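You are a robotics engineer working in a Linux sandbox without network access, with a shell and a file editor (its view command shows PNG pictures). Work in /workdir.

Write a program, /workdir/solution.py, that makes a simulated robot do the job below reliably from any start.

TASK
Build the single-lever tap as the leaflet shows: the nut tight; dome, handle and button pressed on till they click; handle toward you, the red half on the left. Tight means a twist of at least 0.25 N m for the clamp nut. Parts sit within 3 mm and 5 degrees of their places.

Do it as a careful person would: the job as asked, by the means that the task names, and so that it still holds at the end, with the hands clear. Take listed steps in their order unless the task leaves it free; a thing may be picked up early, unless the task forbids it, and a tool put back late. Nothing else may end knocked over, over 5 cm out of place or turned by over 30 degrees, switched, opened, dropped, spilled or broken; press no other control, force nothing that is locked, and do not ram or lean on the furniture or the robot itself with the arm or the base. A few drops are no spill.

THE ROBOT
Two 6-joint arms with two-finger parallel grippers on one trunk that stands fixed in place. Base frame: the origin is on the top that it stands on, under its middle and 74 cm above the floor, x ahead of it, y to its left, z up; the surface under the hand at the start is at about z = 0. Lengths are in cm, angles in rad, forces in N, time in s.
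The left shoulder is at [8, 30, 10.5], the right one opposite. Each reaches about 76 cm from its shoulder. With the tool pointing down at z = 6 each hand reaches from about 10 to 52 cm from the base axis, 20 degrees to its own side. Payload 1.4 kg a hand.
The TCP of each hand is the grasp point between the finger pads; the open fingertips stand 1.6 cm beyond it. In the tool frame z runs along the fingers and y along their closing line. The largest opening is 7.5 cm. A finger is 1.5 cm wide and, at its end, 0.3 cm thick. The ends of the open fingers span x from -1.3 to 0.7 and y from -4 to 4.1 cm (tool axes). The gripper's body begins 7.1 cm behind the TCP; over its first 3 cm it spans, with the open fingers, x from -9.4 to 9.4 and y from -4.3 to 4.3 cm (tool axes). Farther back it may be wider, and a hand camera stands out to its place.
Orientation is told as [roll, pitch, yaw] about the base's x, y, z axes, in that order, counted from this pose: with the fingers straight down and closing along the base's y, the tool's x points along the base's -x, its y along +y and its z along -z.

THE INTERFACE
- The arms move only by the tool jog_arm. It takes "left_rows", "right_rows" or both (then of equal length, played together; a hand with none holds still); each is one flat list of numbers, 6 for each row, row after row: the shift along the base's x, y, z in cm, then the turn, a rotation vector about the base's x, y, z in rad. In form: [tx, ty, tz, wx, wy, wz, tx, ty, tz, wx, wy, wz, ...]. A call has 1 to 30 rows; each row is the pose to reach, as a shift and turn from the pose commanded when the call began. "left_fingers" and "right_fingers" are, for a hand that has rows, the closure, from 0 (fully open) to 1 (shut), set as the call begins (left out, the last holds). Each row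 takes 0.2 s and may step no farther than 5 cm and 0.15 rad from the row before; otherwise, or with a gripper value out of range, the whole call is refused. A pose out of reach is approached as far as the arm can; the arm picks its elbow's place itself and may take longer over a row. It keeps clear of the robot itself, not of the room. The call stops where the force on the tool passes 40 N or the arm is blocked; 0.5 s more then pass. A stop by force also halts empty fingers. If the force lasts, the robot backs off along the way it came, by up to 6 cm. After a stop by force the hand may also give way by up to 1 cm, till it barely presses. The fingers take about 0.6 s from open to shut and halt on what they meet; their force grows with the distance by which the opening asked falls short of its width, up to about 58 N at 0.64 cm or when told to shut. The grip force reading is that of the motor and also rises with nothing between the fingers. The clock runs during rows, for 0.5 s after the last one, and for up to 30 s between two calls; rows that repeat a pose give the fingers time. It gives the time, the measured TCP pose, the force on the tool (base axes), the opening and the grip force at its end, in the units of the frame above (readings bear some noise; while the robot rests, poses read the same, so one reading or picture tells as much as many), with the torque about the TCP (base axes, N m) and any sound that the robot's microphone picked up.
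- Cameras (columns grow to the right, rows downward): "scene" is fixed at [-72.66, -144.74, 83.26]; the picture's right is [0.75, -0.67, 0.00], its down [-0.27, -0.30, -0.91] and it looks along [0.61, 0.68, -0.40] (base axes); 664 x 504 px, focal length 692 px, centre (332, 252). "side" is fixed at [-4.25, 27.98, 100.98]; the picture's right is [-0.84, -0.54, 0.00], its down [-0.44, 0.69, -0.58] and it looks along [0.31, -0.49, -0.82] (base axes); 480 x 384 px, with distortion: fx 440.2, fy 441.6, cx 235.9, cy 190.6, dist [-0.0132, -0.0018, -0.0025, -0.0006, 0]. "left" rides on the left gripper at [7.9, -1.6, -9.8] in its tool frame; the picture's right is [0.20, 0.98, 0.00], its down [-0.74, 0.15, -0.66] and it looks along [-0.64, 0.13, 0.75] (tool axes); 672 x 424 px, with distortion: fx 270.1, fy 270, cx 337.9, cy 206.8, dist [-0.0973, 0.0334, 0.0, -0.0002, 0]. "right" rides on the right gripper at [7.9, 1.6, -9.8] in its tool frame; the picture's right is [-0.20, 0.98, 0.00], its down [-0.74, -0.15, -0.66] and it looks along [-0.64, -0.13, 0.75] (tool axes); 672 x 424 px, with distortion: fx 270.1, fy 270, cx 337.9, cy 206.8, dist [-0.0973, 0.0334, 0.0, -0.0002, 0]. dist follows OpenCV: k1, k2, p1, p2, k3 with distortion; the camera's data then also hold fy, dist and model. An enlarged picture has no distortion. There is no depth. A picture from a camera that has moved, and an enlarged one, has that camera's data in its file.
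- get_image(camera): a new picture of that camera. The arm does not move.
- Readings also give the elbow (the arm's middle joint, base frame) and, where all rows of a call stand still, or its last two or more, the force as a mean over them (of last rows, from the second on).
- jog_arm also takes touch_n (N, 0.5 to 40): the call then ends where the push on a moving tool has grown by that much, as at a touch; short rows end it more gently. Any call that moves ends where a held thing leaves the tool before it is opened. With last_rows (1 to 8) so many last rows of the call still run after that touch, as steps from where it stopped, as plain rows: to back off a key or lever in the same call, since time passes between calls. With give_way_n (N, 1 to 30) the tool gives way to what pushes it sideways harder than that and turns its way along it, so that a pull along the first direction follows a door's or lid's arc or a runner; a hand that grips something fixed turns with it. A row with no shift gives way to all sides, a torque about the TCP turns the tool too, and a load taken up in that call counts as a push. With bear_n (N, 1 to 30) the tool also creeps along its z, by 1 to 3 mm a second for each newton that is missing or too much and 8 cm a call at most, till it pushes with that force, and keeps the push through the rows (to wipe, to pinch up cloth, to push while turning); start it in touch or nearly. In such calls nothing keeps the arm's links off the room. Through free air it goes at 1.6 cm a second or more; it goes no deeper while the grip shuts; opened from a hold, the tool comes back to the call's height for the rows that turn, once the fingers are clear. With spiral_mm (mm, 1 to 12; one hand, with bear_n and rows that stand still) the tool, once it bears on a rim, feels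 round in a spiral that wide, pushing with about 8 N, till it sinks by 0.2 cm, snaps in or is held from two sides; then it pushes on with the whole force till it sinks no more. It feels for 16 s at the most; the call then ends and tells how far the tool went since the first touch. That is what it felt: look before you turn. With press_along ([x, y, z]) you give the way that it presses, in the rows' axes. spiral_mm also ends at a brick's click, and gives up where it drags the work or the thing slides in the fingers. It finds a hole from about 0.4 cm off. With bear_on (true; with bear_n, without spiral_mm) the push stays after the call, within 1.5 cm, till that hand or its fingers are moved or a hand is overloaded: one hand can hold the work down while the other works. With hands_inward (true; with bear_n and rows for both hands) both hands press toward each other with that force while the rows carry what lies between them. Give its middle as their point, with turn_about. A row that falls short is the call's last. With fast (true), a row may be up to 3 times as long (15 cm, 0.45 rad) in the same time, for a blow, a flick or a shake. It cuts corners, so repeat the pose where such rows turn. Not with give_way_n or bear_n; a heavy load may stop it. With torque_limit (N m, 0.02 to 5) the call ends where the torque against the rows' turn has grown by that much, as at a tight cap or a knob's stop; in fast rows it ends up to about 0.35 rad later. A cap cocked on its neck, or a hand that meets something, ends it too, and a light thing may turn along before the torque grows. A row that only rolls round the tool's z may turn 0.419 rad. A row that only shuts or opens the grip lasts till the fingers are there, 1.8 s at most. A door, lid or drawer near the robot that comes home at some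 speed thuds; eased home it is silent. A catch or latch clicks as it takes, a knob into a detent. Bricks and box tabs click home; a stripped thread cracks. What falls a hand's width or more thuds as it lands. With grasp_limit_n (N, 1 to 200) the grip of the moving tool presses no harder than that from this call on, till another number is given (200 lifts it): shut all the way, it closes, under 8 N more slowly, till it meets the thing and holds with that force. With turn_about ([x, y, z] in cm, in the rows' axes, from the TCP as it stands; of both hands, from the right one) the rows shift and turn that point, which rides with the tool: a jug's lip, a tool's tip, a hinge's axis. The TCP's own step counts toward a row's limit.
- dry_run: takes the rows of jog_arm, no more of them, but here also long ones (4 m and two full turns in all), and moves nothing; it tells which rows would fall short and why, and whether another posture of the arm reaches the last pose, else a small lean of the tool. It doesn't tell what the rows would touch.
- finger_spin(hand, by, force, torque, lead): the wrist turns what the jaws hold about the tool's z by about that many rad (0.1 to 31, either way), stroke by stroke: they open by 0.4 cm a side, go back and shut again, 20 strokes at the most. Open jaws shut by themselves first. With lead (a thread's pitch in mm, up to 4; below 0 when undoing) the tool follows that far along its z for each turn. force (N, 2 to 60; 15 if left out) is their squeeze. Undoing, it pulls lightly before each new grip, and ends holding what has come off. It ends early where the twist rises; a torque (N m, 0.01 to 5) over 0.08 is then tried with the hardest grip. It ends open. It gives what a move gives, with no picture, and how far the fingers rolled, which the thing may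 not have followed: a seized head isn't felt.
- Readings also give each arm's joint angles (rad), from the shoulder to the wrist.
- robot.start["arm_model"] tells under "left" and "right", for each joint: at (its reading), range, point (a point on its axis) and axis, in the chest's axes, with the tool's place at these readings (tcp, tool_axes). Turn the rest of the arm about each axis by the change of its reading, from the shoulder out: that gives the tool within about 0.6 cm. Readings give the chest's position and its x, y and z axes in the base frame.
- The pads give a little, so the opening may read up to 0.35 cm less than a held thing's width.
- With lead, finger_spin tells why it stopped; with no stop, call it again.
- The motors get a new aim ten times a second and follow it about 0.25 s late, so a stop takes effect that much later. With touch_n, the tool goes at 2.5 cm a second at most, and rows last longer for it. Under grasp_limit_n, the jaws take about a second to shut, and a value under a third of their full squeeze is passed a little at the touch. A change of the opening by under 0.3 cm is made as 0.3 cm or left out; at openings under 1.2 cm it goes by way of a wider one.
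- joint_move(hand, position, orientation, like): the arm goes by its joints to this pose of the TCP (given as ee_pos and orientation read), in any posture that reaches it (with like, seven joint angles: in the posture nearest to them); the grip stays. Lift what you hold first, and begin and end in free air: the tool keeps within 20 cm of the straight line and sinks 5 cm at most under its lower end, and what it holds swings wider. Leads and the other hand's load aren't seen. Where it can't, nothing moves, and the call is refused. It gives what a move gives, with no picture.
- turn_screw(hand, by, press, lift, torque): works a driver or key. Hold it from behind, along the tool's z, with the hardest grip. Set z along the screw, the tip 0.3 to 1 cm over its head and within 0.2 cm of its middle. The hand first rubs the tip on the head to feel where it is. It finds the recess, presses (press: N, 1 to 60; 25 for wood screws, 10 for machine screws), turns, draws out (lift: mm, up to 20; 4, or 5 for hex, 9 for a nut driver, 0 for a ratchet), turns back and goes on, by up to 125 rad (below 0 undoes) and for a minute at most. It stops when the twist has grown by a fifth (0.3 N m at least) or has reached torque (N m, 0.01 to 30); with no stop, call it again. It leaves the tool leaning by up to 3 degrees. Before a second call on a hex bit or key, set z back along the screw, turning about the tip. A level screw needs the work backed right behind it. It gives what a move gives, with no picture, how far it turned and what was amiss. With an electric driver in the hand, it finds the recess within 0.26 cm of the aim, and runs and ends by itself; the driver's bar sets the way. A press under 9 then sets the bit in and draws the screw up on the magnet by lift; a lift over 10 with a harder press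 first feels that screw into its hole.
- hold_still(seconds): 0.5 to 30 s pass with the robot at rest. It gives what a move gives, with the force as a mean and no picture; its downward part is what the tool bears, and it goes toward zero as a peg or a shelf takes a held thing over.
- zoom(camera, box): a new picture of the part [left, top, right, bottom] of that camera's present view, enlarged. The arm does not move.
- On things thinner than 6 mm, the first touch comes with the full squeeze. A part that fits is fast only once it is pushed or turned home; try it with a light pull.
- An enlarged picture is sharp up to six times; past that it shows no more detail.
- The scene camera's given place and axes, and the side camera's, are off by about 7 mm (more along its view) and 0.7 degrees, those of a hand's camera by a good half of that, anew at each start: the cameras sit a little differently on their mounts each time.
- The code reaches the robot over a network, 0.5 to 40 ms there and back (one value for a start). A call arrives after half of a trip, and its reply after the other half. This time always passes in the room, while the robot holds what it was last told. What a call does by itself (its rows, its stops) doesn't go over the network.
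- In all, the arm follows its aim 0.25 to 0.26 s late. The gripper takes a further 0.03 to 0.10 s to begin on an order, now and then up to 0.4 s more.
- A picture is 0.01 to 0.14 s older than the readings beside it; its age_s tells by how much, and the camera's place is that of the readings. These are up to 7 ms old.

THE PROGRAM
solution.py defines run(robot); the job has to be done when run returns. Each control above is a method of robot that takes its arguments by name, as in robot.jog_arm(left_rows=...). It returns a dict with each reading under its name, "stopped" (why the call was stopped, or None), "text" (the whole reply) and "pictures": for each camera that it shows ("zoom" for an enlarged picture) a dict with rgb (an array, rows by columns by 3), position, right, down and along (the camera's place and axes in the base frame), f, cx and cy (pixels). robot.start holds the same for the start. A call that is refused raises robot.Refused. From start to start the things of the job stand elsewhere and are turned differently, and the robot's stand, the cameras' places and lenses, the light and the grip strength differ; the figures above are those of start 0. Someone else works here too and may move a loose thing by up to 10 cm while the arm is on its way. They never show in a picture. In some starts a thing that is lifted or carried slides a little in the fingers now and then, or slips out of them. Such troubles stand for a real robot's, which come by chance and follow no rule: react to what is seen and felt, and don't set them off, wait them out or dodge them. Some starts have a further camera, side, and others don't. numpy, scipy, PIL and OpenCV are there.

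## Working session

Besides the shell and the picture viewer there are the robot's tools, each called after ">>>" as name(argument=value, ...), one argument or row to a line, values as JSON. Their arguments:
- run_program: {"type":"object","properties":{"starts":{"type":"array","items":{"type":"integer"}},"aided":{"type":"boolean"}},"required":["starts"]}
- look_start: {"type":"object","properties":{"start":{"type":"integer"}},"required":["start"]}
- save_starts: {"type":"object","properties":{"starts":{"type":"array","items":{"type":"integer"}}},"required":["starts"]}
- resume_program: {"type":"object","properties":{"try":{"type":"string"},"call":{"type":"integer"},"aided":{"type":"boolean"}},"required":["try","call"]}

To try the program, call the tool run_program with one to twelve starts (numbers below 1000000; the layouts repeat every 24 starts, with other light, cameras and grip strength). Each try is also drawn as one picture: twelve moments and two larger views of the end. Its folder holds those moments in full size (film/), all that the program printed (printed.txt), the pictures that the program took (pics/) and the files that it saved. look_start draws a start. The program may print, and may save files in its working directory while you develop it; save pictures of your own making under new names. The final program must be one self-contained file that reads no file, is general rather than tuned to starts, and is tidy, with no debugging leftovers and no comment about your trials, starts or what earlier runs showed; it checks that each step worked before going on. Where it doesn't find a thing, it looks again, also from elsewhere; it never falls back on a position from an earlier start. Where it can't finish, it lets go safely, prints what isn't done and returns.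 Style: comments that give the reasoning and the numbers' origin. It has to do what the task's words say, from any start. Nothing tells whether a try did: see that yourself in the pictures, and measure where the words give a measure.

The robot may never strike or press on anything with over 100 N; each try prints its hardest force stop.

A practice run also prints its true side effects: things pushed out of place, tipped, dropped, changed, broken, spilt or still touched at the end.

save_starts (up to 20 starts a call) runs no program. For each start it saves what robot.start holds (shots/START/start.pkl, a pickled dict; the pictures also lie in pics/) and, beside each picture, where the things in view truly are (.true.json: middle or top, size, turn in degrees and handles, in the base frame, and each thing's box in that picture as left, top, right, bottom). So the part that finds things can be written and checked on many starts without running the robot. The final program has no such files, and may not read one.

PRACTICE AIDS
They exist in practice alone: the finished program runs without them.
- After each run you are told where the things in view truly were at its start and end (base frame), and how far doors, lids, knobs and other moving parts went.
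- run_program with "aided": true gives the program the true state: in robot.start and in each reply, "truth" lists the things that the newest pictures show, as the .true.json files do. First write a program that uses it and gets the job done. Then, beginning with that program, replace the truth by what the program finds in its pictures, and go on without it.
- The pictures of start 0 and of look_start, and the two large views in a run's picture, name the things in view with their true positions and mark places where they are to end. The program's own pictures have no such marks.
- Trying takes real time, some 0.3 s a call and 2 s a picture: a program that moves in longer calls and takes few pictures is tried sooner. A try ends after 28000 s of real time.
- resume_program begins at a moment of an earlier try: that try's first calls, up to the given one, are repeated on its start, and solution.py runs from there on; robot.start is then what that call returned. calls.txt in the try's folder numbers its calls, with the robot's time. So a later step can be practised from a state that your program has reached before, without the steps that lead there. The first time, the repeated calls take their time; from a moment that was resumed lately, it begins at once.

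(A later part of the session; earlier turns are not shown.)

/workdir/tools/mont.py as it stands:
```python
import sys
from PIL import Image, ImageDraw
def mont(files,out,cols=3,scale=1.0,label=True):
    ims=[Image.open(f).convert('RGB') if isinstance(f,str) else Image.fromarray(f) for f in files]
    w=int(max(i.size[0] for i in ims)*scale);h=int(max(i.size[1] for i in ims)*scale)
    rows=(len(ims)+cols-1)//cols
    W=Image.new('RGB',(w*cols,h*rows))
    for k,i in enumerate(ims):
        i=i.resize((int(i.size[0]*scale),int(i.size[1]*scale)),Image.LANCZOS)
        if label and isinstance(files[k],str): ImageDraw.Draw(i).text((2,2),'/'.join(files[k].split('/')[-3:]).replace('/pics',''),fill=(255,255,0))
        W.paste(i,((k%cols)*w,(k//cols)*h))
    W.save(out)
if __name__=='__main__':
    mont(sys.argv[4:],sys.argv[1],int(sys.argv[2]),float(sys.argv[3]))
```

```bash
cd /workdir; sed -e 's/   */ /g' runs/010_start9/out.txt | cut -c1-190 | head -150
```

```text
[4 9s] fit tap score 0.94 n 511 surprise 2 [-0.13 -0.51 -0.2 0.07 -0.8 3.99] o1
[4 9s] tap [36. 19.4 2.44]
[6 12s] fit tap score 0.94 n 538 surprise 6 [-0.26 0.35 -0.04 0.78 0.45 -0.14] o2
[6 12s] tap [35.92 19.4 2.42]
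[8 17s] fit tap score 0.90 n 557 surprise 5 [ 0.35 0.1 -0.01 0.33 -0.89 -0.02] o3
[8 17s] tap [35.87 19.29 2.41]
[9 19s] plan base ring left 1.19 lean 0.36 (array([0.41, 0.54, 1.56, 0.72, 1.74, 0.46]), np.float64(0.8131141341740102))
[11 22s] fit basering score 0.91 n 785 surprise 4 [-0.69 -0.58 0.01 -0.61 -0.06 2.84] o4
[13 28s] at grasp [-0.05 0.05 0.04 0.09 0.03 -0.05]
[14 30s] opening 5.66 59.1 [-0.05 0.05 0.03 0.04 -0.09 -0.13]
[16 31s] fit basering score 0.97 n 536 surprise 0 [-0.07 0.01 0.08 -0.39 0.01 -0.04] o5
[16 31s] TRUE base ring [46.5, 13.2, 4.8] yaw -161.0 tilt 1 [4.2, 5.4]
[16 31s] opening 5.66
[18 34s] fit basering score 0.93 n 526 surprise 0 [ 0.01 -0. -0.01 -0.04 -0.03 -0.18] o6
[18 34s] fit tap score 0.92 n 590 surprise 4 [-0.15 -0.08 0.02 -0.49 0.3 0.13] o7
[18 34s] align 10.8 [ 0.03 0.01 1.12 0.53 -0.48 -0.25]
[22 42s] fit basering score 0.94 n 526 surprise 0 [ 0. 0. 0. 0.01 -0.05 -0.07] o8
[22 42s] fit tap score 0.99 n 454 surprise 1 [-0.07 -0.02 0.01 0.03 0.05 0.07] o9
[22 42s] align 10.8 [ 0.02 0.07 0. 0.07 -0.17 0.02]
[26 50s] fit basering score 0.96 n 527 surprise 0 [ 0. 0. 0. -0.01 -0.01 -0.03] o10
[26 50s] fit tap score 0.98 n 457 surprise 1 [-0.04 -0.08 0.02 -0.17 0.06 0.01] o11
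[26 50s] align 10.8 [ 0.05 0.02 -0.01 -0.12 -0.07 -0.1 ]
[26 50s] before z 10.79 [-0.02 -0.04 0. 0.04 0.13 -0.1 ] W [-0. -0. -0. 0. 0. 0.] F [0.9, -0.5, -0.1] op 5.66
[27 53s] engaged? z 10.41 [-0.18 -0.03 0. -0.32 0.96 0.18] W [-0.54 0.49 -4.54 -0.2 -0.43 -0.03] F [0.7, -0.6, 2.8] op 5.66
[28 53s] fit basering score 0.97 n 527 surprise 0 [-0. -0. -0. 0.02 0.06 0.05] o12
[28 53s] fit tap score 0.98 n 436 surprise 1 [-0.04 -0. -0.02 -0.05 0.09 0.02] o13
[28 53s] seen z 10.43 [-0.2 -0.04 0. -0.38 0.93 0.21] W [-0.54 0.49 -4.54 -0.2 -0.43 -0.03] F [0.7, -0.6, 2.8] op 5.66
[29 55s] down z 9.58 [-0.03 0.02 0. -0.11 -0.19 -0.12] W [-2.89 1.89 -2.95 -0.52 -0.91 -0.01] F [0.5, -0.1, -0.1] op 5.66
[30 57s] down z 8.77 [-0.01 0.03 0. -0.11 -0.08 0.18] W [-1.55 1.58 -2.4 -0.41 -0.57 -0.07] F [0.3, -0.5, 0.0] op 5.66
[31 59s] down z 7.95 [-0.01 0.07 -0. -0.18 -0.12 0.11] W [-1.01 1.95 -2.12 -0.47 -0.43 -0.09] F [0.8, -0.3, 0.9] op 5.66
[32 61s] down z 7.06 [-0.03 0.1 0. -0.01 -0.18 -0.03] W [-1.69 1.97 -1.86 -0.46 -0.58 -0.05] F [-2.3, 0.5, -0.7] op 5.66
[33 63s] down z 6.18 [ 0.01 0.06 -0. -0.05 0.16 0.18] W [ 1.85 0.08 -0.13 0.02 0.41 -0.07] F [-0.5, 0.2, -0.3] op 5.66
[34 65s] down z 5.29 [ 0.01 0.06 0. -0.12 -0.1 0.07] W [-0.15 1.26 -1.13 -0.29 -0.15 -0.07] F [0.6, -0.7, -0.7] op 5.66
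[35 67s] down z 4.46 [ 0.02 0.01 0. -0. -0.06 0.09] W [-1.06 0.6 -1.82 -0.2 -0.41 -0.02] F [-0.2, -1.3, -0.3] op 5.66
[36 69s] down z 3.67 [ 0.01 0.11 0. -0.03 0.05 -0.13] W [ 0.92 0.57 -1.5 -0.14 0.06 -0.03] F [0.4, -0.3, -1.0] op 5.66
[37 71s] down z 3.07 [ 0.06 0.1 0. -0.08 -0.15 0.08] W [ 0.47 1.09 -1.57 -0.26 -0.06 -0.08] F [2.2, -2.1, -0.9] op 5.66
[38 73s] down z 2.96 [ 0.05 0.07 0. -0.09 -0.09 -0.03] W [ 1.16 0.45 -0.38 -0.09 0.22 -0.04] F [-0.5, 0.5, -1.1] op 5.66
[40 74s] fit basering score 0.66 n 526 surprise 0 [-0.01 0. -0. 0.03 0.07 0.04] o14
[40 74s] fit tap score 0.86 n 524 surprise 2 [-0.09 -0.04 0.03 -0.13 0.17 0.12] o15
[40 74s] end z 2.94 [ 0.02 0.02 0. -0.26 -0.13 -0.11] W [ 1.78 0.51 0.2 -0.07 0.41 -0.06] F [0.2, -0.6, -0.4] op 5.66
[40 74s] TRUE base ring [36.5, 19.4, 3.4] yaw 165.0 tilt 0 [2.8, 4.0]
[43 78s] fit tap score 0.90 n 570 surprise 1 [-0.01 -0.08 -0.01 -0.07 -0.02 -0.07] o16
[43 78s] TRUE base ring [36.5, 19.4, 2.4] yaw 165.0 tilt 0 [1.8, 2.9]
[43 78s] plan glide ring left 1.41 lean 0.36 (array([-0.59, 0.44, 1.67, 0.68, 1.57, -0.01]), np.float64(0.8607453242137524))
[45 82s] fit glidering score 0.87 n 788 surprise 11 [-0.97 0.19 0.23 0.5 0.21 0.96] o17
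[48 91s] at grasp [-0.01 -0.04 -0.02 0.19 -0.04 0.03]
[49 92s] opening 5.37 59.0 [ 0.09 -0.09 -0.04 0.28 0.04 -0.04]
[51 94s] fit glidering score 0.89 n 554 surprise 8 [ 0.06 -0.17 0.06 0.49 0.31 -0.05] o18
[51 94s] TRUE glide ring [41.0, 53.3, 6.4] yaw -13.0 tilt 0 [6.2, 6.6]
[51 94s] TRUE glide ring [39.2, 44.1, 1.8] yaw -12.0 tilt 0 [1.6, 2.0]
[51 94s] opening 5.37
[53 98s] fit glidering score 0.95 n 552 surprise 0 [ 0. -0. -0. -0.01 -0.03 -0.08] o19
[53 98s] fit tap score 0.91 n 655 surprise 2 [-0.06 -0.1 0.04 -0.13 0.08 -0.04] o20
[53 98s] align 10.8 [ 0.08 0.01 1.05 0.1 -0.43 -0.07]
[57 106s] fit glidering score 0.93 n 550 surprise 0 [-0. -0. 0.01 -0. 0.04 -0.03] o21
[57 106s] fit tap score 0.95 n 506 surprise 1 [-0.03 -0.08 -0.01 -0.2 0. 0.01] o22
[57 106s] align 10.8 [ 0.09 0.06 -0.02 0.14 0. 0.05]
[61 114s] fit glidering score 0.94 n 550 surprise 0 [-0. -0. 0. -0. 0.01 0. ] o23
[61 114s] fit tap score 0.96 n 502 surprise 1 [ 0.02 0.05 0.03 0.03 -0.01 0.05] o24
[61 114s] align 10.8 [ 0.02 -0.09 -0.05 0.1 -0.14 0.04]
[65 122s] fit glidering score 0.94 n 550 surprise 0 [ 0. 0. 0. 0.02 -0.01 -0.07] o25
[65 122s] fit tap score 0.95 n 508 surprise 1 [ 0. 0.04 0. -0.05 0.07 0.06] o26
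[65 122s] align 10.8 [-0.01 0.02 0.02 0.04 0.02 -0.11]
[65 122s] before z 10.82 [ 0.01 -0.01 0. -0.01 -0.04 -0.11] W [-0. -0. -0. 0. 0. 0.] F [-0.1, 0.8, 0.5] op 5.37
[66 125s] engaged? z 10.48 [-0.1 0.04 0. -0.49 1.14 0.02] W [ 3.87 -0.38 -2.61 0.09 0.72 -0.05] F [-1.3, 0.8, 3.9] op 5.37
[67 125s] fit glidering score 0.92 n 552 surprise 0 [ 0. -0. -0. 0.02 0.18 -0.05] o27
[67 125s] fit tap score 0.96 n 442 surprise 2 [-0.03 -0.07 -0.04 -0.1 -0.01 0.04] o28
[67 125s] seen z 10.51 [-0.09 -0.01 0. -0.45 0.92 -0.06] W [ 3.87 -0.38 -2.61 0.09 0.72 -0.05] F [-1.3, 0.8, 3.9] op 5.37
[68 127s] down z 10.51 [-0.07 0.05 0. -0.46 0.98 -0.05] W [ 0.76 0.65 -6.29 -0.27 -0.34 -0.06] F [0.5, 0.5, 5.4] op 5.37
[69 129s] push 4 z 9.78 [ 0.23 0.19 0. 0.45 -1.18 -0.04] W [ 0.59 0.88 0.18 -0.08 0.37 -0.04] F [1.1, 0.8, 1.0] op 5.37
[70 131s] push 8 z 8.46 [ 0.27 0.23 0. 0.87 -1.73 0.09] W [-0.17 0.93 -0.28 0.02 0.47 -0.04] F [1.7, -0.5, 0.4] op 5.37
[71 133s] push 12 z 6.54 [ 0.44 0.3 0. 1.22 -2.39 0.15] W [-0.6 0.88 -0.48 0.13 0.65 -0.03] F [2.1, -0.7, 0.5] op 5.37
[73 134s] fit glidering score 0.65 n 551 surprise 0 [-0.02 0. 0.06 0.03 -0.89 0.06] o29
[73 134s] fit tap score 0.89 n 813 surprise 1 [ 0.03 -0.01 0.04 -0.11 -0.03 -0.07] o30
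[73 134s] end z 6.36 [ 0.13 0.12 0. -0.42 -0.02 0.29] W [-1.88 1.24 -0.04 -0.27 -0.51 -0.06] F [1.4, -0.6, 0.2] op 5.37
[73 134s] TRUE glide ring [36.5, 19.4, 6.3] yaw -60.0 tilt 1 [6.1, 6.6]
[73 134s] TRUE glide ring [39.2, 44.1, 1.8] yaw -12.0 tilt 0 [1.6, 2.0]
[76 138s] fit tap score 0.87 n 674 surprise 0 [-0.01 -0.03 0.01 -0.06 0.02 0. ] o31
[76 138s] TRUE glide ring [36.5, 19.5, 3.1] yaw -59.0 tilt 0 [2.9, 3.3]
[76 138s] TRUE glide ring [39.2, 44.1, 1.8] yaw -12.0 tilt 0 [1.6, 2.0]
[76 138s] plan spout left 1.5 lean 0.48 (array([ 0.01, 0.69, 1.19, 1.11, 1.1 , -1.22]), np.float64(0.42360413031890043))
[78 142s] fit spout score 0.92 n 371 surprise 1 [-0.52 0.3 -0.07 -0.22 0.76 0.92] o32
[84 158s] at grasp [ 0.06 0.02 -0.03 -0.02 -0.08 0.12]
[85 160s] opening 5.48 58.7 [ 0.04 0.03 -0.03 -0.02 -0.08 0.12]
[87 162s] fit spout score 0.92 n 434 surprise 1 [-0.01 -0.05 -0.16 1.33 0.94 1.41] o33
[87 162s] TRUE tap spout [55.3, 32.0, 10.0] yaw 152.0 tilt 2 [5.1, 14.9]
[87 162s] opening 5.48
[89 166s] fit spout score 0.89 n 375 surprise 1 [-0.01 0.02 0.05 0.29 0.16 1.57] o34
[89 166s] fit tap score 0.90 n 490 surprise 6 [ 0.08 0.09 0.09 -0.21 -0.02 0.19] o35
[89 166s] align 10.8 [-0.47 -0.01 0.53 0.19 1.18 1.71]
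[93 174s] fit spout score 0.92 n 478 surprise 1 [ 0.08 0.01 -0.06 0.52 -0.4 -0.05] o36
[93 174s] fit tap score 0.90 n 392 surprise 2 [ 0.03 -0.09 0.05 -0.19 -0.04 -0.03] o37
[93 174s] align 10.8 [ 0.05 0.15 -0.09 0.69 -0.29 0.18]
[97 182s] fit spout score 0.91 n 473 surprise 0 [ 0. 0. 0.01 0.02 -0.11 -0.02] o38
[97 182s] fit tap score 0.90 n 413 surprise 1 [ 0. 0.04 0.02 -0.03 0.03 0.04] o39
[97 182s] align 10.8 [ 0.04 0.01 -0.01 -0.01 -0.19 0.08]
[97 182s] before z 10.79 [-0.02 -0.04 0. -0.12 0.14 0.08] W [-0. -0. -0. 0. -0. 0.] F [0.5, 0.0, -2.4] op 5.48
[98 185s] engaged? z 10.47 [-0.14 -0.08 0. -0.34 0.83 0.11] W [-1.22 0.87 -5.81 -0.3 -0.89 -0.12] F [-0.7, 0.2, 0.5] op 5.48
[99 185s] fit spout score 0.89 n 517 surprise 0 [-0. 0. 0. -0.01 -0.02 -0.05] o40
[99 185s] fit tap score 0.94 n 338 surprise 0 [-0.01 0.01 -0.01 0.01 -0.02 0.04] o41
[99 185s] seen z 10.48 [-0.15 -0.09 0. -0.33 0.85 0.03] W [-1.22 0.87 -5.81 -0.3 -0.89 -0.12] F [-0.7, 0.2, 0.5] op 5.48
[100 187s] down z 10.50 [-0.23 -0.06 0. -0.55 1.28 -0.28] W [ 0.26 0.24 -6.28 -0.18 -0.59 -0.02] F [0.2, -0.4, 4.1] op 5.48
[101 190s] push 4 z 9.82 [ 0.27 0.24 0. 0.74 -1.11 -0.21] W [-0.04 0.11 -0.42 0.08 0.28 0.04] F [2.4, -0.9, -1.7] op 5.48
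[102 192s] push 8 z 8.50 [ 0.35 0.32 0. 1.18 -1.82 -0.34] W [-1.11 0.12 -0.77 0.16 0.44 0.1 ] F [4.3, -1.7, -2.3] op 5.48
[103 194s] push 12 z 6.65 [ 0.48 0.44 0. 1.78 -2.35 -0.21] W [-2.62 0.08 -1.9 0.27 0.4 0.11] F [3.4, -1.1, -1.7] op 5.48
[105 195s] fit spout score 0.82 n 670 surprise 1 [ 0.14 -0.02 -0.04 -0.26 -1.52 0.46] o42
[105 195s] fit tap score 0.86 n 630 surprise 1 [-0. -0.05 0.07 -0.03 0.07 0.01] o43
[105 195s] end z 6.61 [ 0.05 0.11 0. -0.37 0.84 0.3 ] W [-2.92 1.64 -3.3 -0.38 -1.14 -0.12] F [1.2, -0.6, -2.0] op 5.48
[105 195s] TRUE tap spout [31.3, 25.1, 10.8] yaw -138.0 tilt 2 [6.0, 15.7]
[108 198s] fit tap score 0.73 n 603 surprise 4 [ 0.02 -0.03 0.04 0.03 0.21 -0.25] o44
[108 198s] TRUE tap spout [31.3, 25.1, 7.7] yaw -138.0 tilt 2 [2.8, 12.5]
[108 198s] plan glide ring left 1.42 lean 0.36 (array([-0.42, 0.22, 1.96, 0.6 , 1.53, -0.1 ]), np.float64(0.9359827719639415))
[110 202s] fit glidering score 0.87 n 821 surprise 6 [-0.48 -0.38 0.14 0.4 0.16 0.57] o45
[115 216s] at grasp [ 0.04 0.01 0.08 0.1 -0. 0.26]
[116 217s] opening 5.22 59.1 [ 0.06 -0.02 0.1 0.11 0. 0.15]
[118 219s] fit glidering score 0.84 n 552 surprise 2 [-0.04 -0.1 0.06 0.46 0.17 -0.03] o46
[118 219s] TRUE glide ring [36.5, 19.5, 3.1] yaw -59.0 tilt 0 [2.9, 3.3]
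[118 219s] TRUE glide ring [39.1, 44.1, 6.4] yaw -12.0 tilt 0 [6.2, 6.6]
[118 219s] opening 5.22
[120 222s] fit glidering score 0.96 n 549 surprise 0 [ 0.01 -0. -0. -0.03 -0.04 0.14] o47
[120 222s] fit tap score 0.69 n 790 surprise 1 [-0.02 -0.08 -0.03 -0.12 0.02 -0. ] o48
[120 222s] align 10.8 [-0.01 0.13 1.21 -0.17 -0.47 -0.2 ]
[124 230s] fit glidering score 0.96 n 546 surprise 0 [-0. 0. -0. 0.02 0.04 -0.02] o49
[124 230s] fit tap score 0.72 n 630 surprise 3 [ 0.06 0.03 -0.03 0.01 0.17 0.05] o50
[124 230s] align 10.8 [-0.05 -0.08 0. 0.07 -0.22 -0.07]
[128 238s] fit glidering score 0.95 n 545 surprise 0 [ 0. -0. 0. -0.01 -0.01 -0. ] o51
[128 238s] fit tap score 0.72 n 624 surprise 2 [ 0.05 -0.02 -0.04 -0.05 0.1 0.05] o52
[128 238s] align 10.8 [-0.1 0.05 -0.02 0.12 -0.09 0.01]
[132 246s] fit glidering score 0.95 n 546 surprise 0 [-0. -0. -0. -0.01 0.03 0.06] o53
[132 246s] fit tap score 0.72 n 640 surprise 2 [ 0.01 -0.03 -0.03 0.04 0.15 0.01] o54
[132 246s] align 10.8 [-0. -0.01 0.01 0.04 -0.17 0.26]
[132 246s] before z 10.81 [-0.01 0.01 0. -0.15 0.1 0.26] W [-0. -0. -0. 0. 0. 0.] F [-1.6, 1.4, -0.8] op 5.22
[133 249s] engaged? z 10.51 [-0.07 -0.09 0. -0.22 0.7 -0.12] W [-2.25 -0.14 -6.51 -0.18 -1.01 0.05] F [-0.9, -0.1, 3.9] op 5.22
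[134 249s] fit glidering score 0.97 n 544 surprise 0 [-0. -0. 0. 0.02 0.02 0.01] o55
[134 249s] fit tap score 0.73 n 586 surprise 3 [-0.02 0.03 -0.05 -0.01 0.17 0.03] o56
[134 249s] seen z 10.57 [-0.08 -0.06 0. -0.34 0.78 -0.14] W [-2.25 -0.14 -6.51 -0.18 -1.01 0.05] F [-0.9, -0.1, 3.9] op 5.22
[135 252s] down z 10.51 [ 0.06 -0.02 0. -0.2 0.61 -0.24] W [-1.54 -0.29 -7.37 -0.17 -0.95 0.07] F [0.6, 0.0, 5.7] op 5.22
[136 254s] push 4 z 10.47 [ 0.1 0.02 0. 0.41 -0.15 -0.13] W [-0.46 -1.12 -4.16 0.22 -0.13 0.09] F [0.8, 1.2, 5.0] op 5.22
[137 256s] push 8 z 10.42 [ 0.13 0.03 0. 0.36 -0.17 0.13] W [ 0.37 -1.13 -7.68 0.25 0.11 0.03] F [-0.3, 1.2, 7.6] op 5.22
[138 258s] push 12 z 10.35 [ 0.16 0.08 0. 0.62 -0.15 0.05] W [ 0.28 -1.67 -11.63 0.38 0.1 0.07] F [1.1, -0.4, 12.6] op 5.22
[140 259s] fit glidering score 0.97 n 542 surprise 0 [-0. 0. -0. 0.02 0.13 0.22] o57
[140 259s] fit tap score 0.74 n 533 surprise 1 [ 0.04 -0.05 -0.02 -0.03 0.04 0. ] o58
[140 259s] end z 10.52 [ 0.11 0.02 0. 0.35 -0.01 0.26] W [-1.3 -0.64 -1.76 0.09 -0.45 0.05] F [1.0, 0.7, 0.5] op 5.22
[140 259s] TRUE glide ring [36.5, 19.5, 3.1] yaw -59.0 tilt 0 [2.9, 3.3]
[140 259s] TRUE glide ring [36.7, 19.5, 10.5] yaw -45.0 tilt 1 [10.2, 10.7]
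[143 262s] fit tap score 0.72 n 653 surprise 0 [ 0.02 -0. -0. 0. -0.09 -0.05] o59
[143 262s] TRUE glide ring [36.5, 19.5, 3.1] yaw -59.0 tilt 0 [2.9, 3.3]
[143 262s] TRUE glide ring [41.5, 27.0, 1.2] yaw 175.0 tilt 158 [-0.4, 2.8]
[143 262s] plan cartridge left 4.25 lean -0.15 (array([ 0.52, -0.42, 2.52, 1.06, 1.72, -1.48]), np.float64(0.47858442217017827))
[145 267s] fit cartridge score 0.75 n 403 surprise 1 [-0.22 -0.04 0.02 -0.37 -0.21 0.09] o60
```

View /workdir/runs/010_start9/film.png

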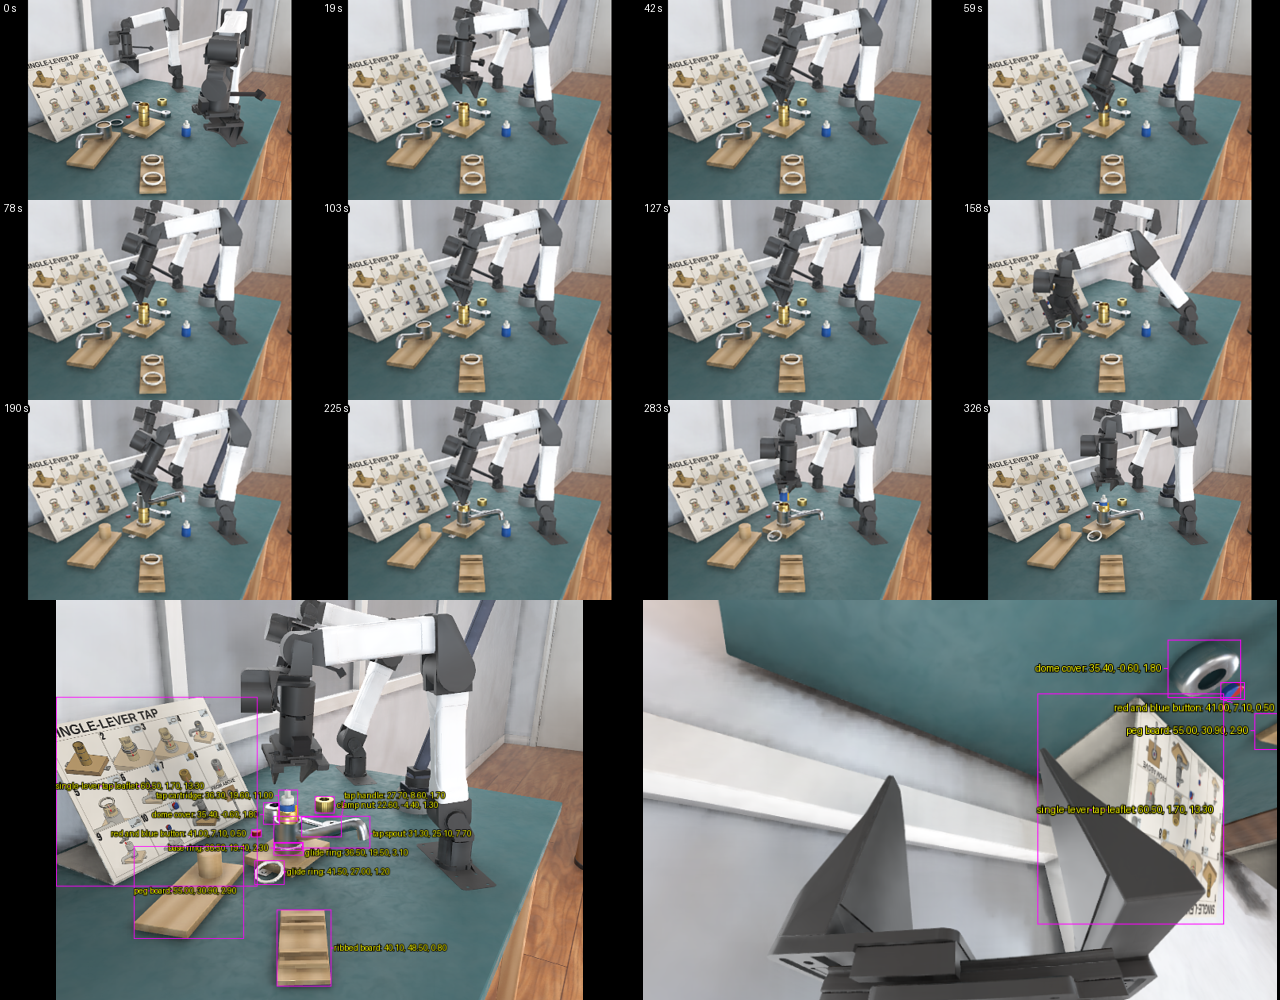

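```bash
cd /workdir; sed -e 's/   */ /g' runs/010_start9/out.txt | cut -c1-170 | tail -n +151 | grep -v 'fit '; cd runs/010_start9; python ../../tools/mont.py /tmp/a.png 3 0.75 o017*.jpg o027*.jpg o028*.jpg o040*.jpg o056*.jpg $(ls o*.jpg | tail -3 | head -1)
```

```text
[147 273s] at grasp [-0.03 0.01 0.04 0.04 0.17 -0.05]
[148 275s] opening 3.29 58.7 [-0.03 0.02 0.04 0.13 0.26 0.08]
[150 276s] TRUE tap cartridge [22.3, 28.7, 7.7] yaw 20.0 tilt 0 [4.7, 10.7]
[150 276s] opening 3.29
[152 283s] align 10.8 [-0.13 0.05 1.02 0.06 -0.38 -0.79]
[156 291s] align 10.8 [ 0.12 -0.07 0.08 -0.04 -0.16 0.3 ]
[160 299s] align 10.8 [-0.05 -0.03 0.01 -0.07 0.03 0.03]
[164 307s] align 10.8 [ 0.04 -0.02 -0.01 0. -0.05 -0.2 ]
[164 307s] before z 10.79 [-0.05 -0.02 0. -0.04 0.04 -0.2 ] W [-0. -0. -0. 0. -0. 0.] F [0.6, 0.4, 0.5] op 3.29
[165 311s] engaged? z 9.75 [ 0.01 -0.02 0. 0.11 -0.13 0.08] W [-2.96 -0.04 -2.25 -0.17 -0.78 0.22] F [1.2, 0.2, 0.3] op 3.29
[166 311s] seen z 9.76 [ 0. -0.05 0. 0.1 -0.24 0.19] W [-2.96 -0.04 -2.25 -0.17 -0.78 0.22] F [1.2, 0.2, 0.3] op 3.29
[167 313s] down z 8.78 [ 0.08 -0.03 0. 0.07 -0.09 0.22] W [ 0.08 -0.7 -0.2 0.1 -0.01 -0.01] F [0.4, -0.1, -1.1] op 3.29
[168 315s] down z 7.89 [ 0.03 -0.02 0. -0.02 -0.03 0.32] W [ 0.16 -0.05 -0.68 -0.04 -0.01 -0.06] F [0.6, 0.5, 0.6] op 3.29
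[169 317s] push 4 z 7.81 [ 0.15 -0.04 0. -0.04 -0.4 0.33] W [ 0.44 -0.07 -3.68 -0. 0.09 -0.08] F [0.4, -0.3, 3.4] op 3.29
[170 319s] push 8 z 7.76 [ 0.25 -0.04 0. -0.14 -0.62 0.3 ] W [ 0.58 0.01 -8.09 -0.07 0.09 -0.09] F [0.9, 0.5, 7.1] op 3.29
[171 322s] push 12 z 7.66 [ 0.3 -0.06 0. -0.22 -0.7 0.18] W [ 0.59 -0.14 -11.92 -0.04 0.11 -0.07] F [0.8, -0.7, 11.7] op 3.29
[173 322s] end z 7.87 [0.03 0. 0. 0.46 1.01 0.59] W [ 2.46 -1.31 0.09 0.27 0.56 -0.18] F [0.8, 0.1, 0.6] op 3.29
[173 322s] TRUE tap cartridge [36.3, 19.6, 11.0] yaw -134.0 tilt 1 [8.0, 14.1]
[176 326s] TRUE tap cartridge [36.3, 19.6, 11.0] yaw -134.0 tilt 0 [8.0, 14.0]
```

View /tmp/a.png

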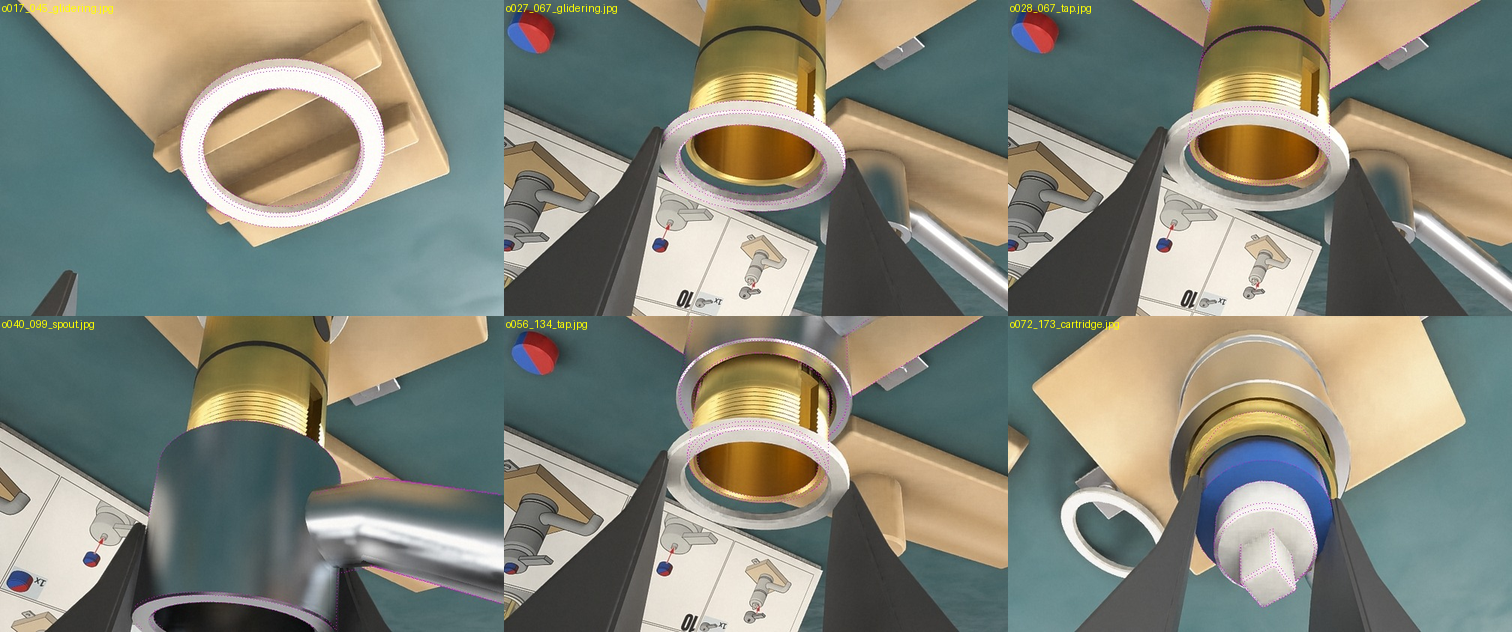

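```bash
cd /workdir; ls; ls runs; wc -l src/*.py exp/*.py tools/*.py
```

```text
exp
pics
runs
shots
solution.py
src
start0
tools
003_start0
004_start9
005_start0
005_start24
006_start0
006_start9
007_start1
007_start10
007_start16
007_start19
008_start0
008_start11
009_start9
010_start9
  167 src/a_geom.py
  108 src/b_mesh.py
  101 src/c_parts.py
  237 src/d_vision.py
  125 src/e_space.py
  219 src/f_arm.py
  179 src/g_cell.py
  128 src/h_plan.py
   70 exp/base0.py
   50 exp/dev.py
   14 exp/e1.py
   21 exp/e2.py
    9 exp/e3.py
   35 exp/e4.py
   88 exp/p1.py
    5 tools/build.py
   31 tools/calib.py
   15 tools/lib.py
   14 tools/mont.py
   45 tools/shapes0.py
 1661 total
```

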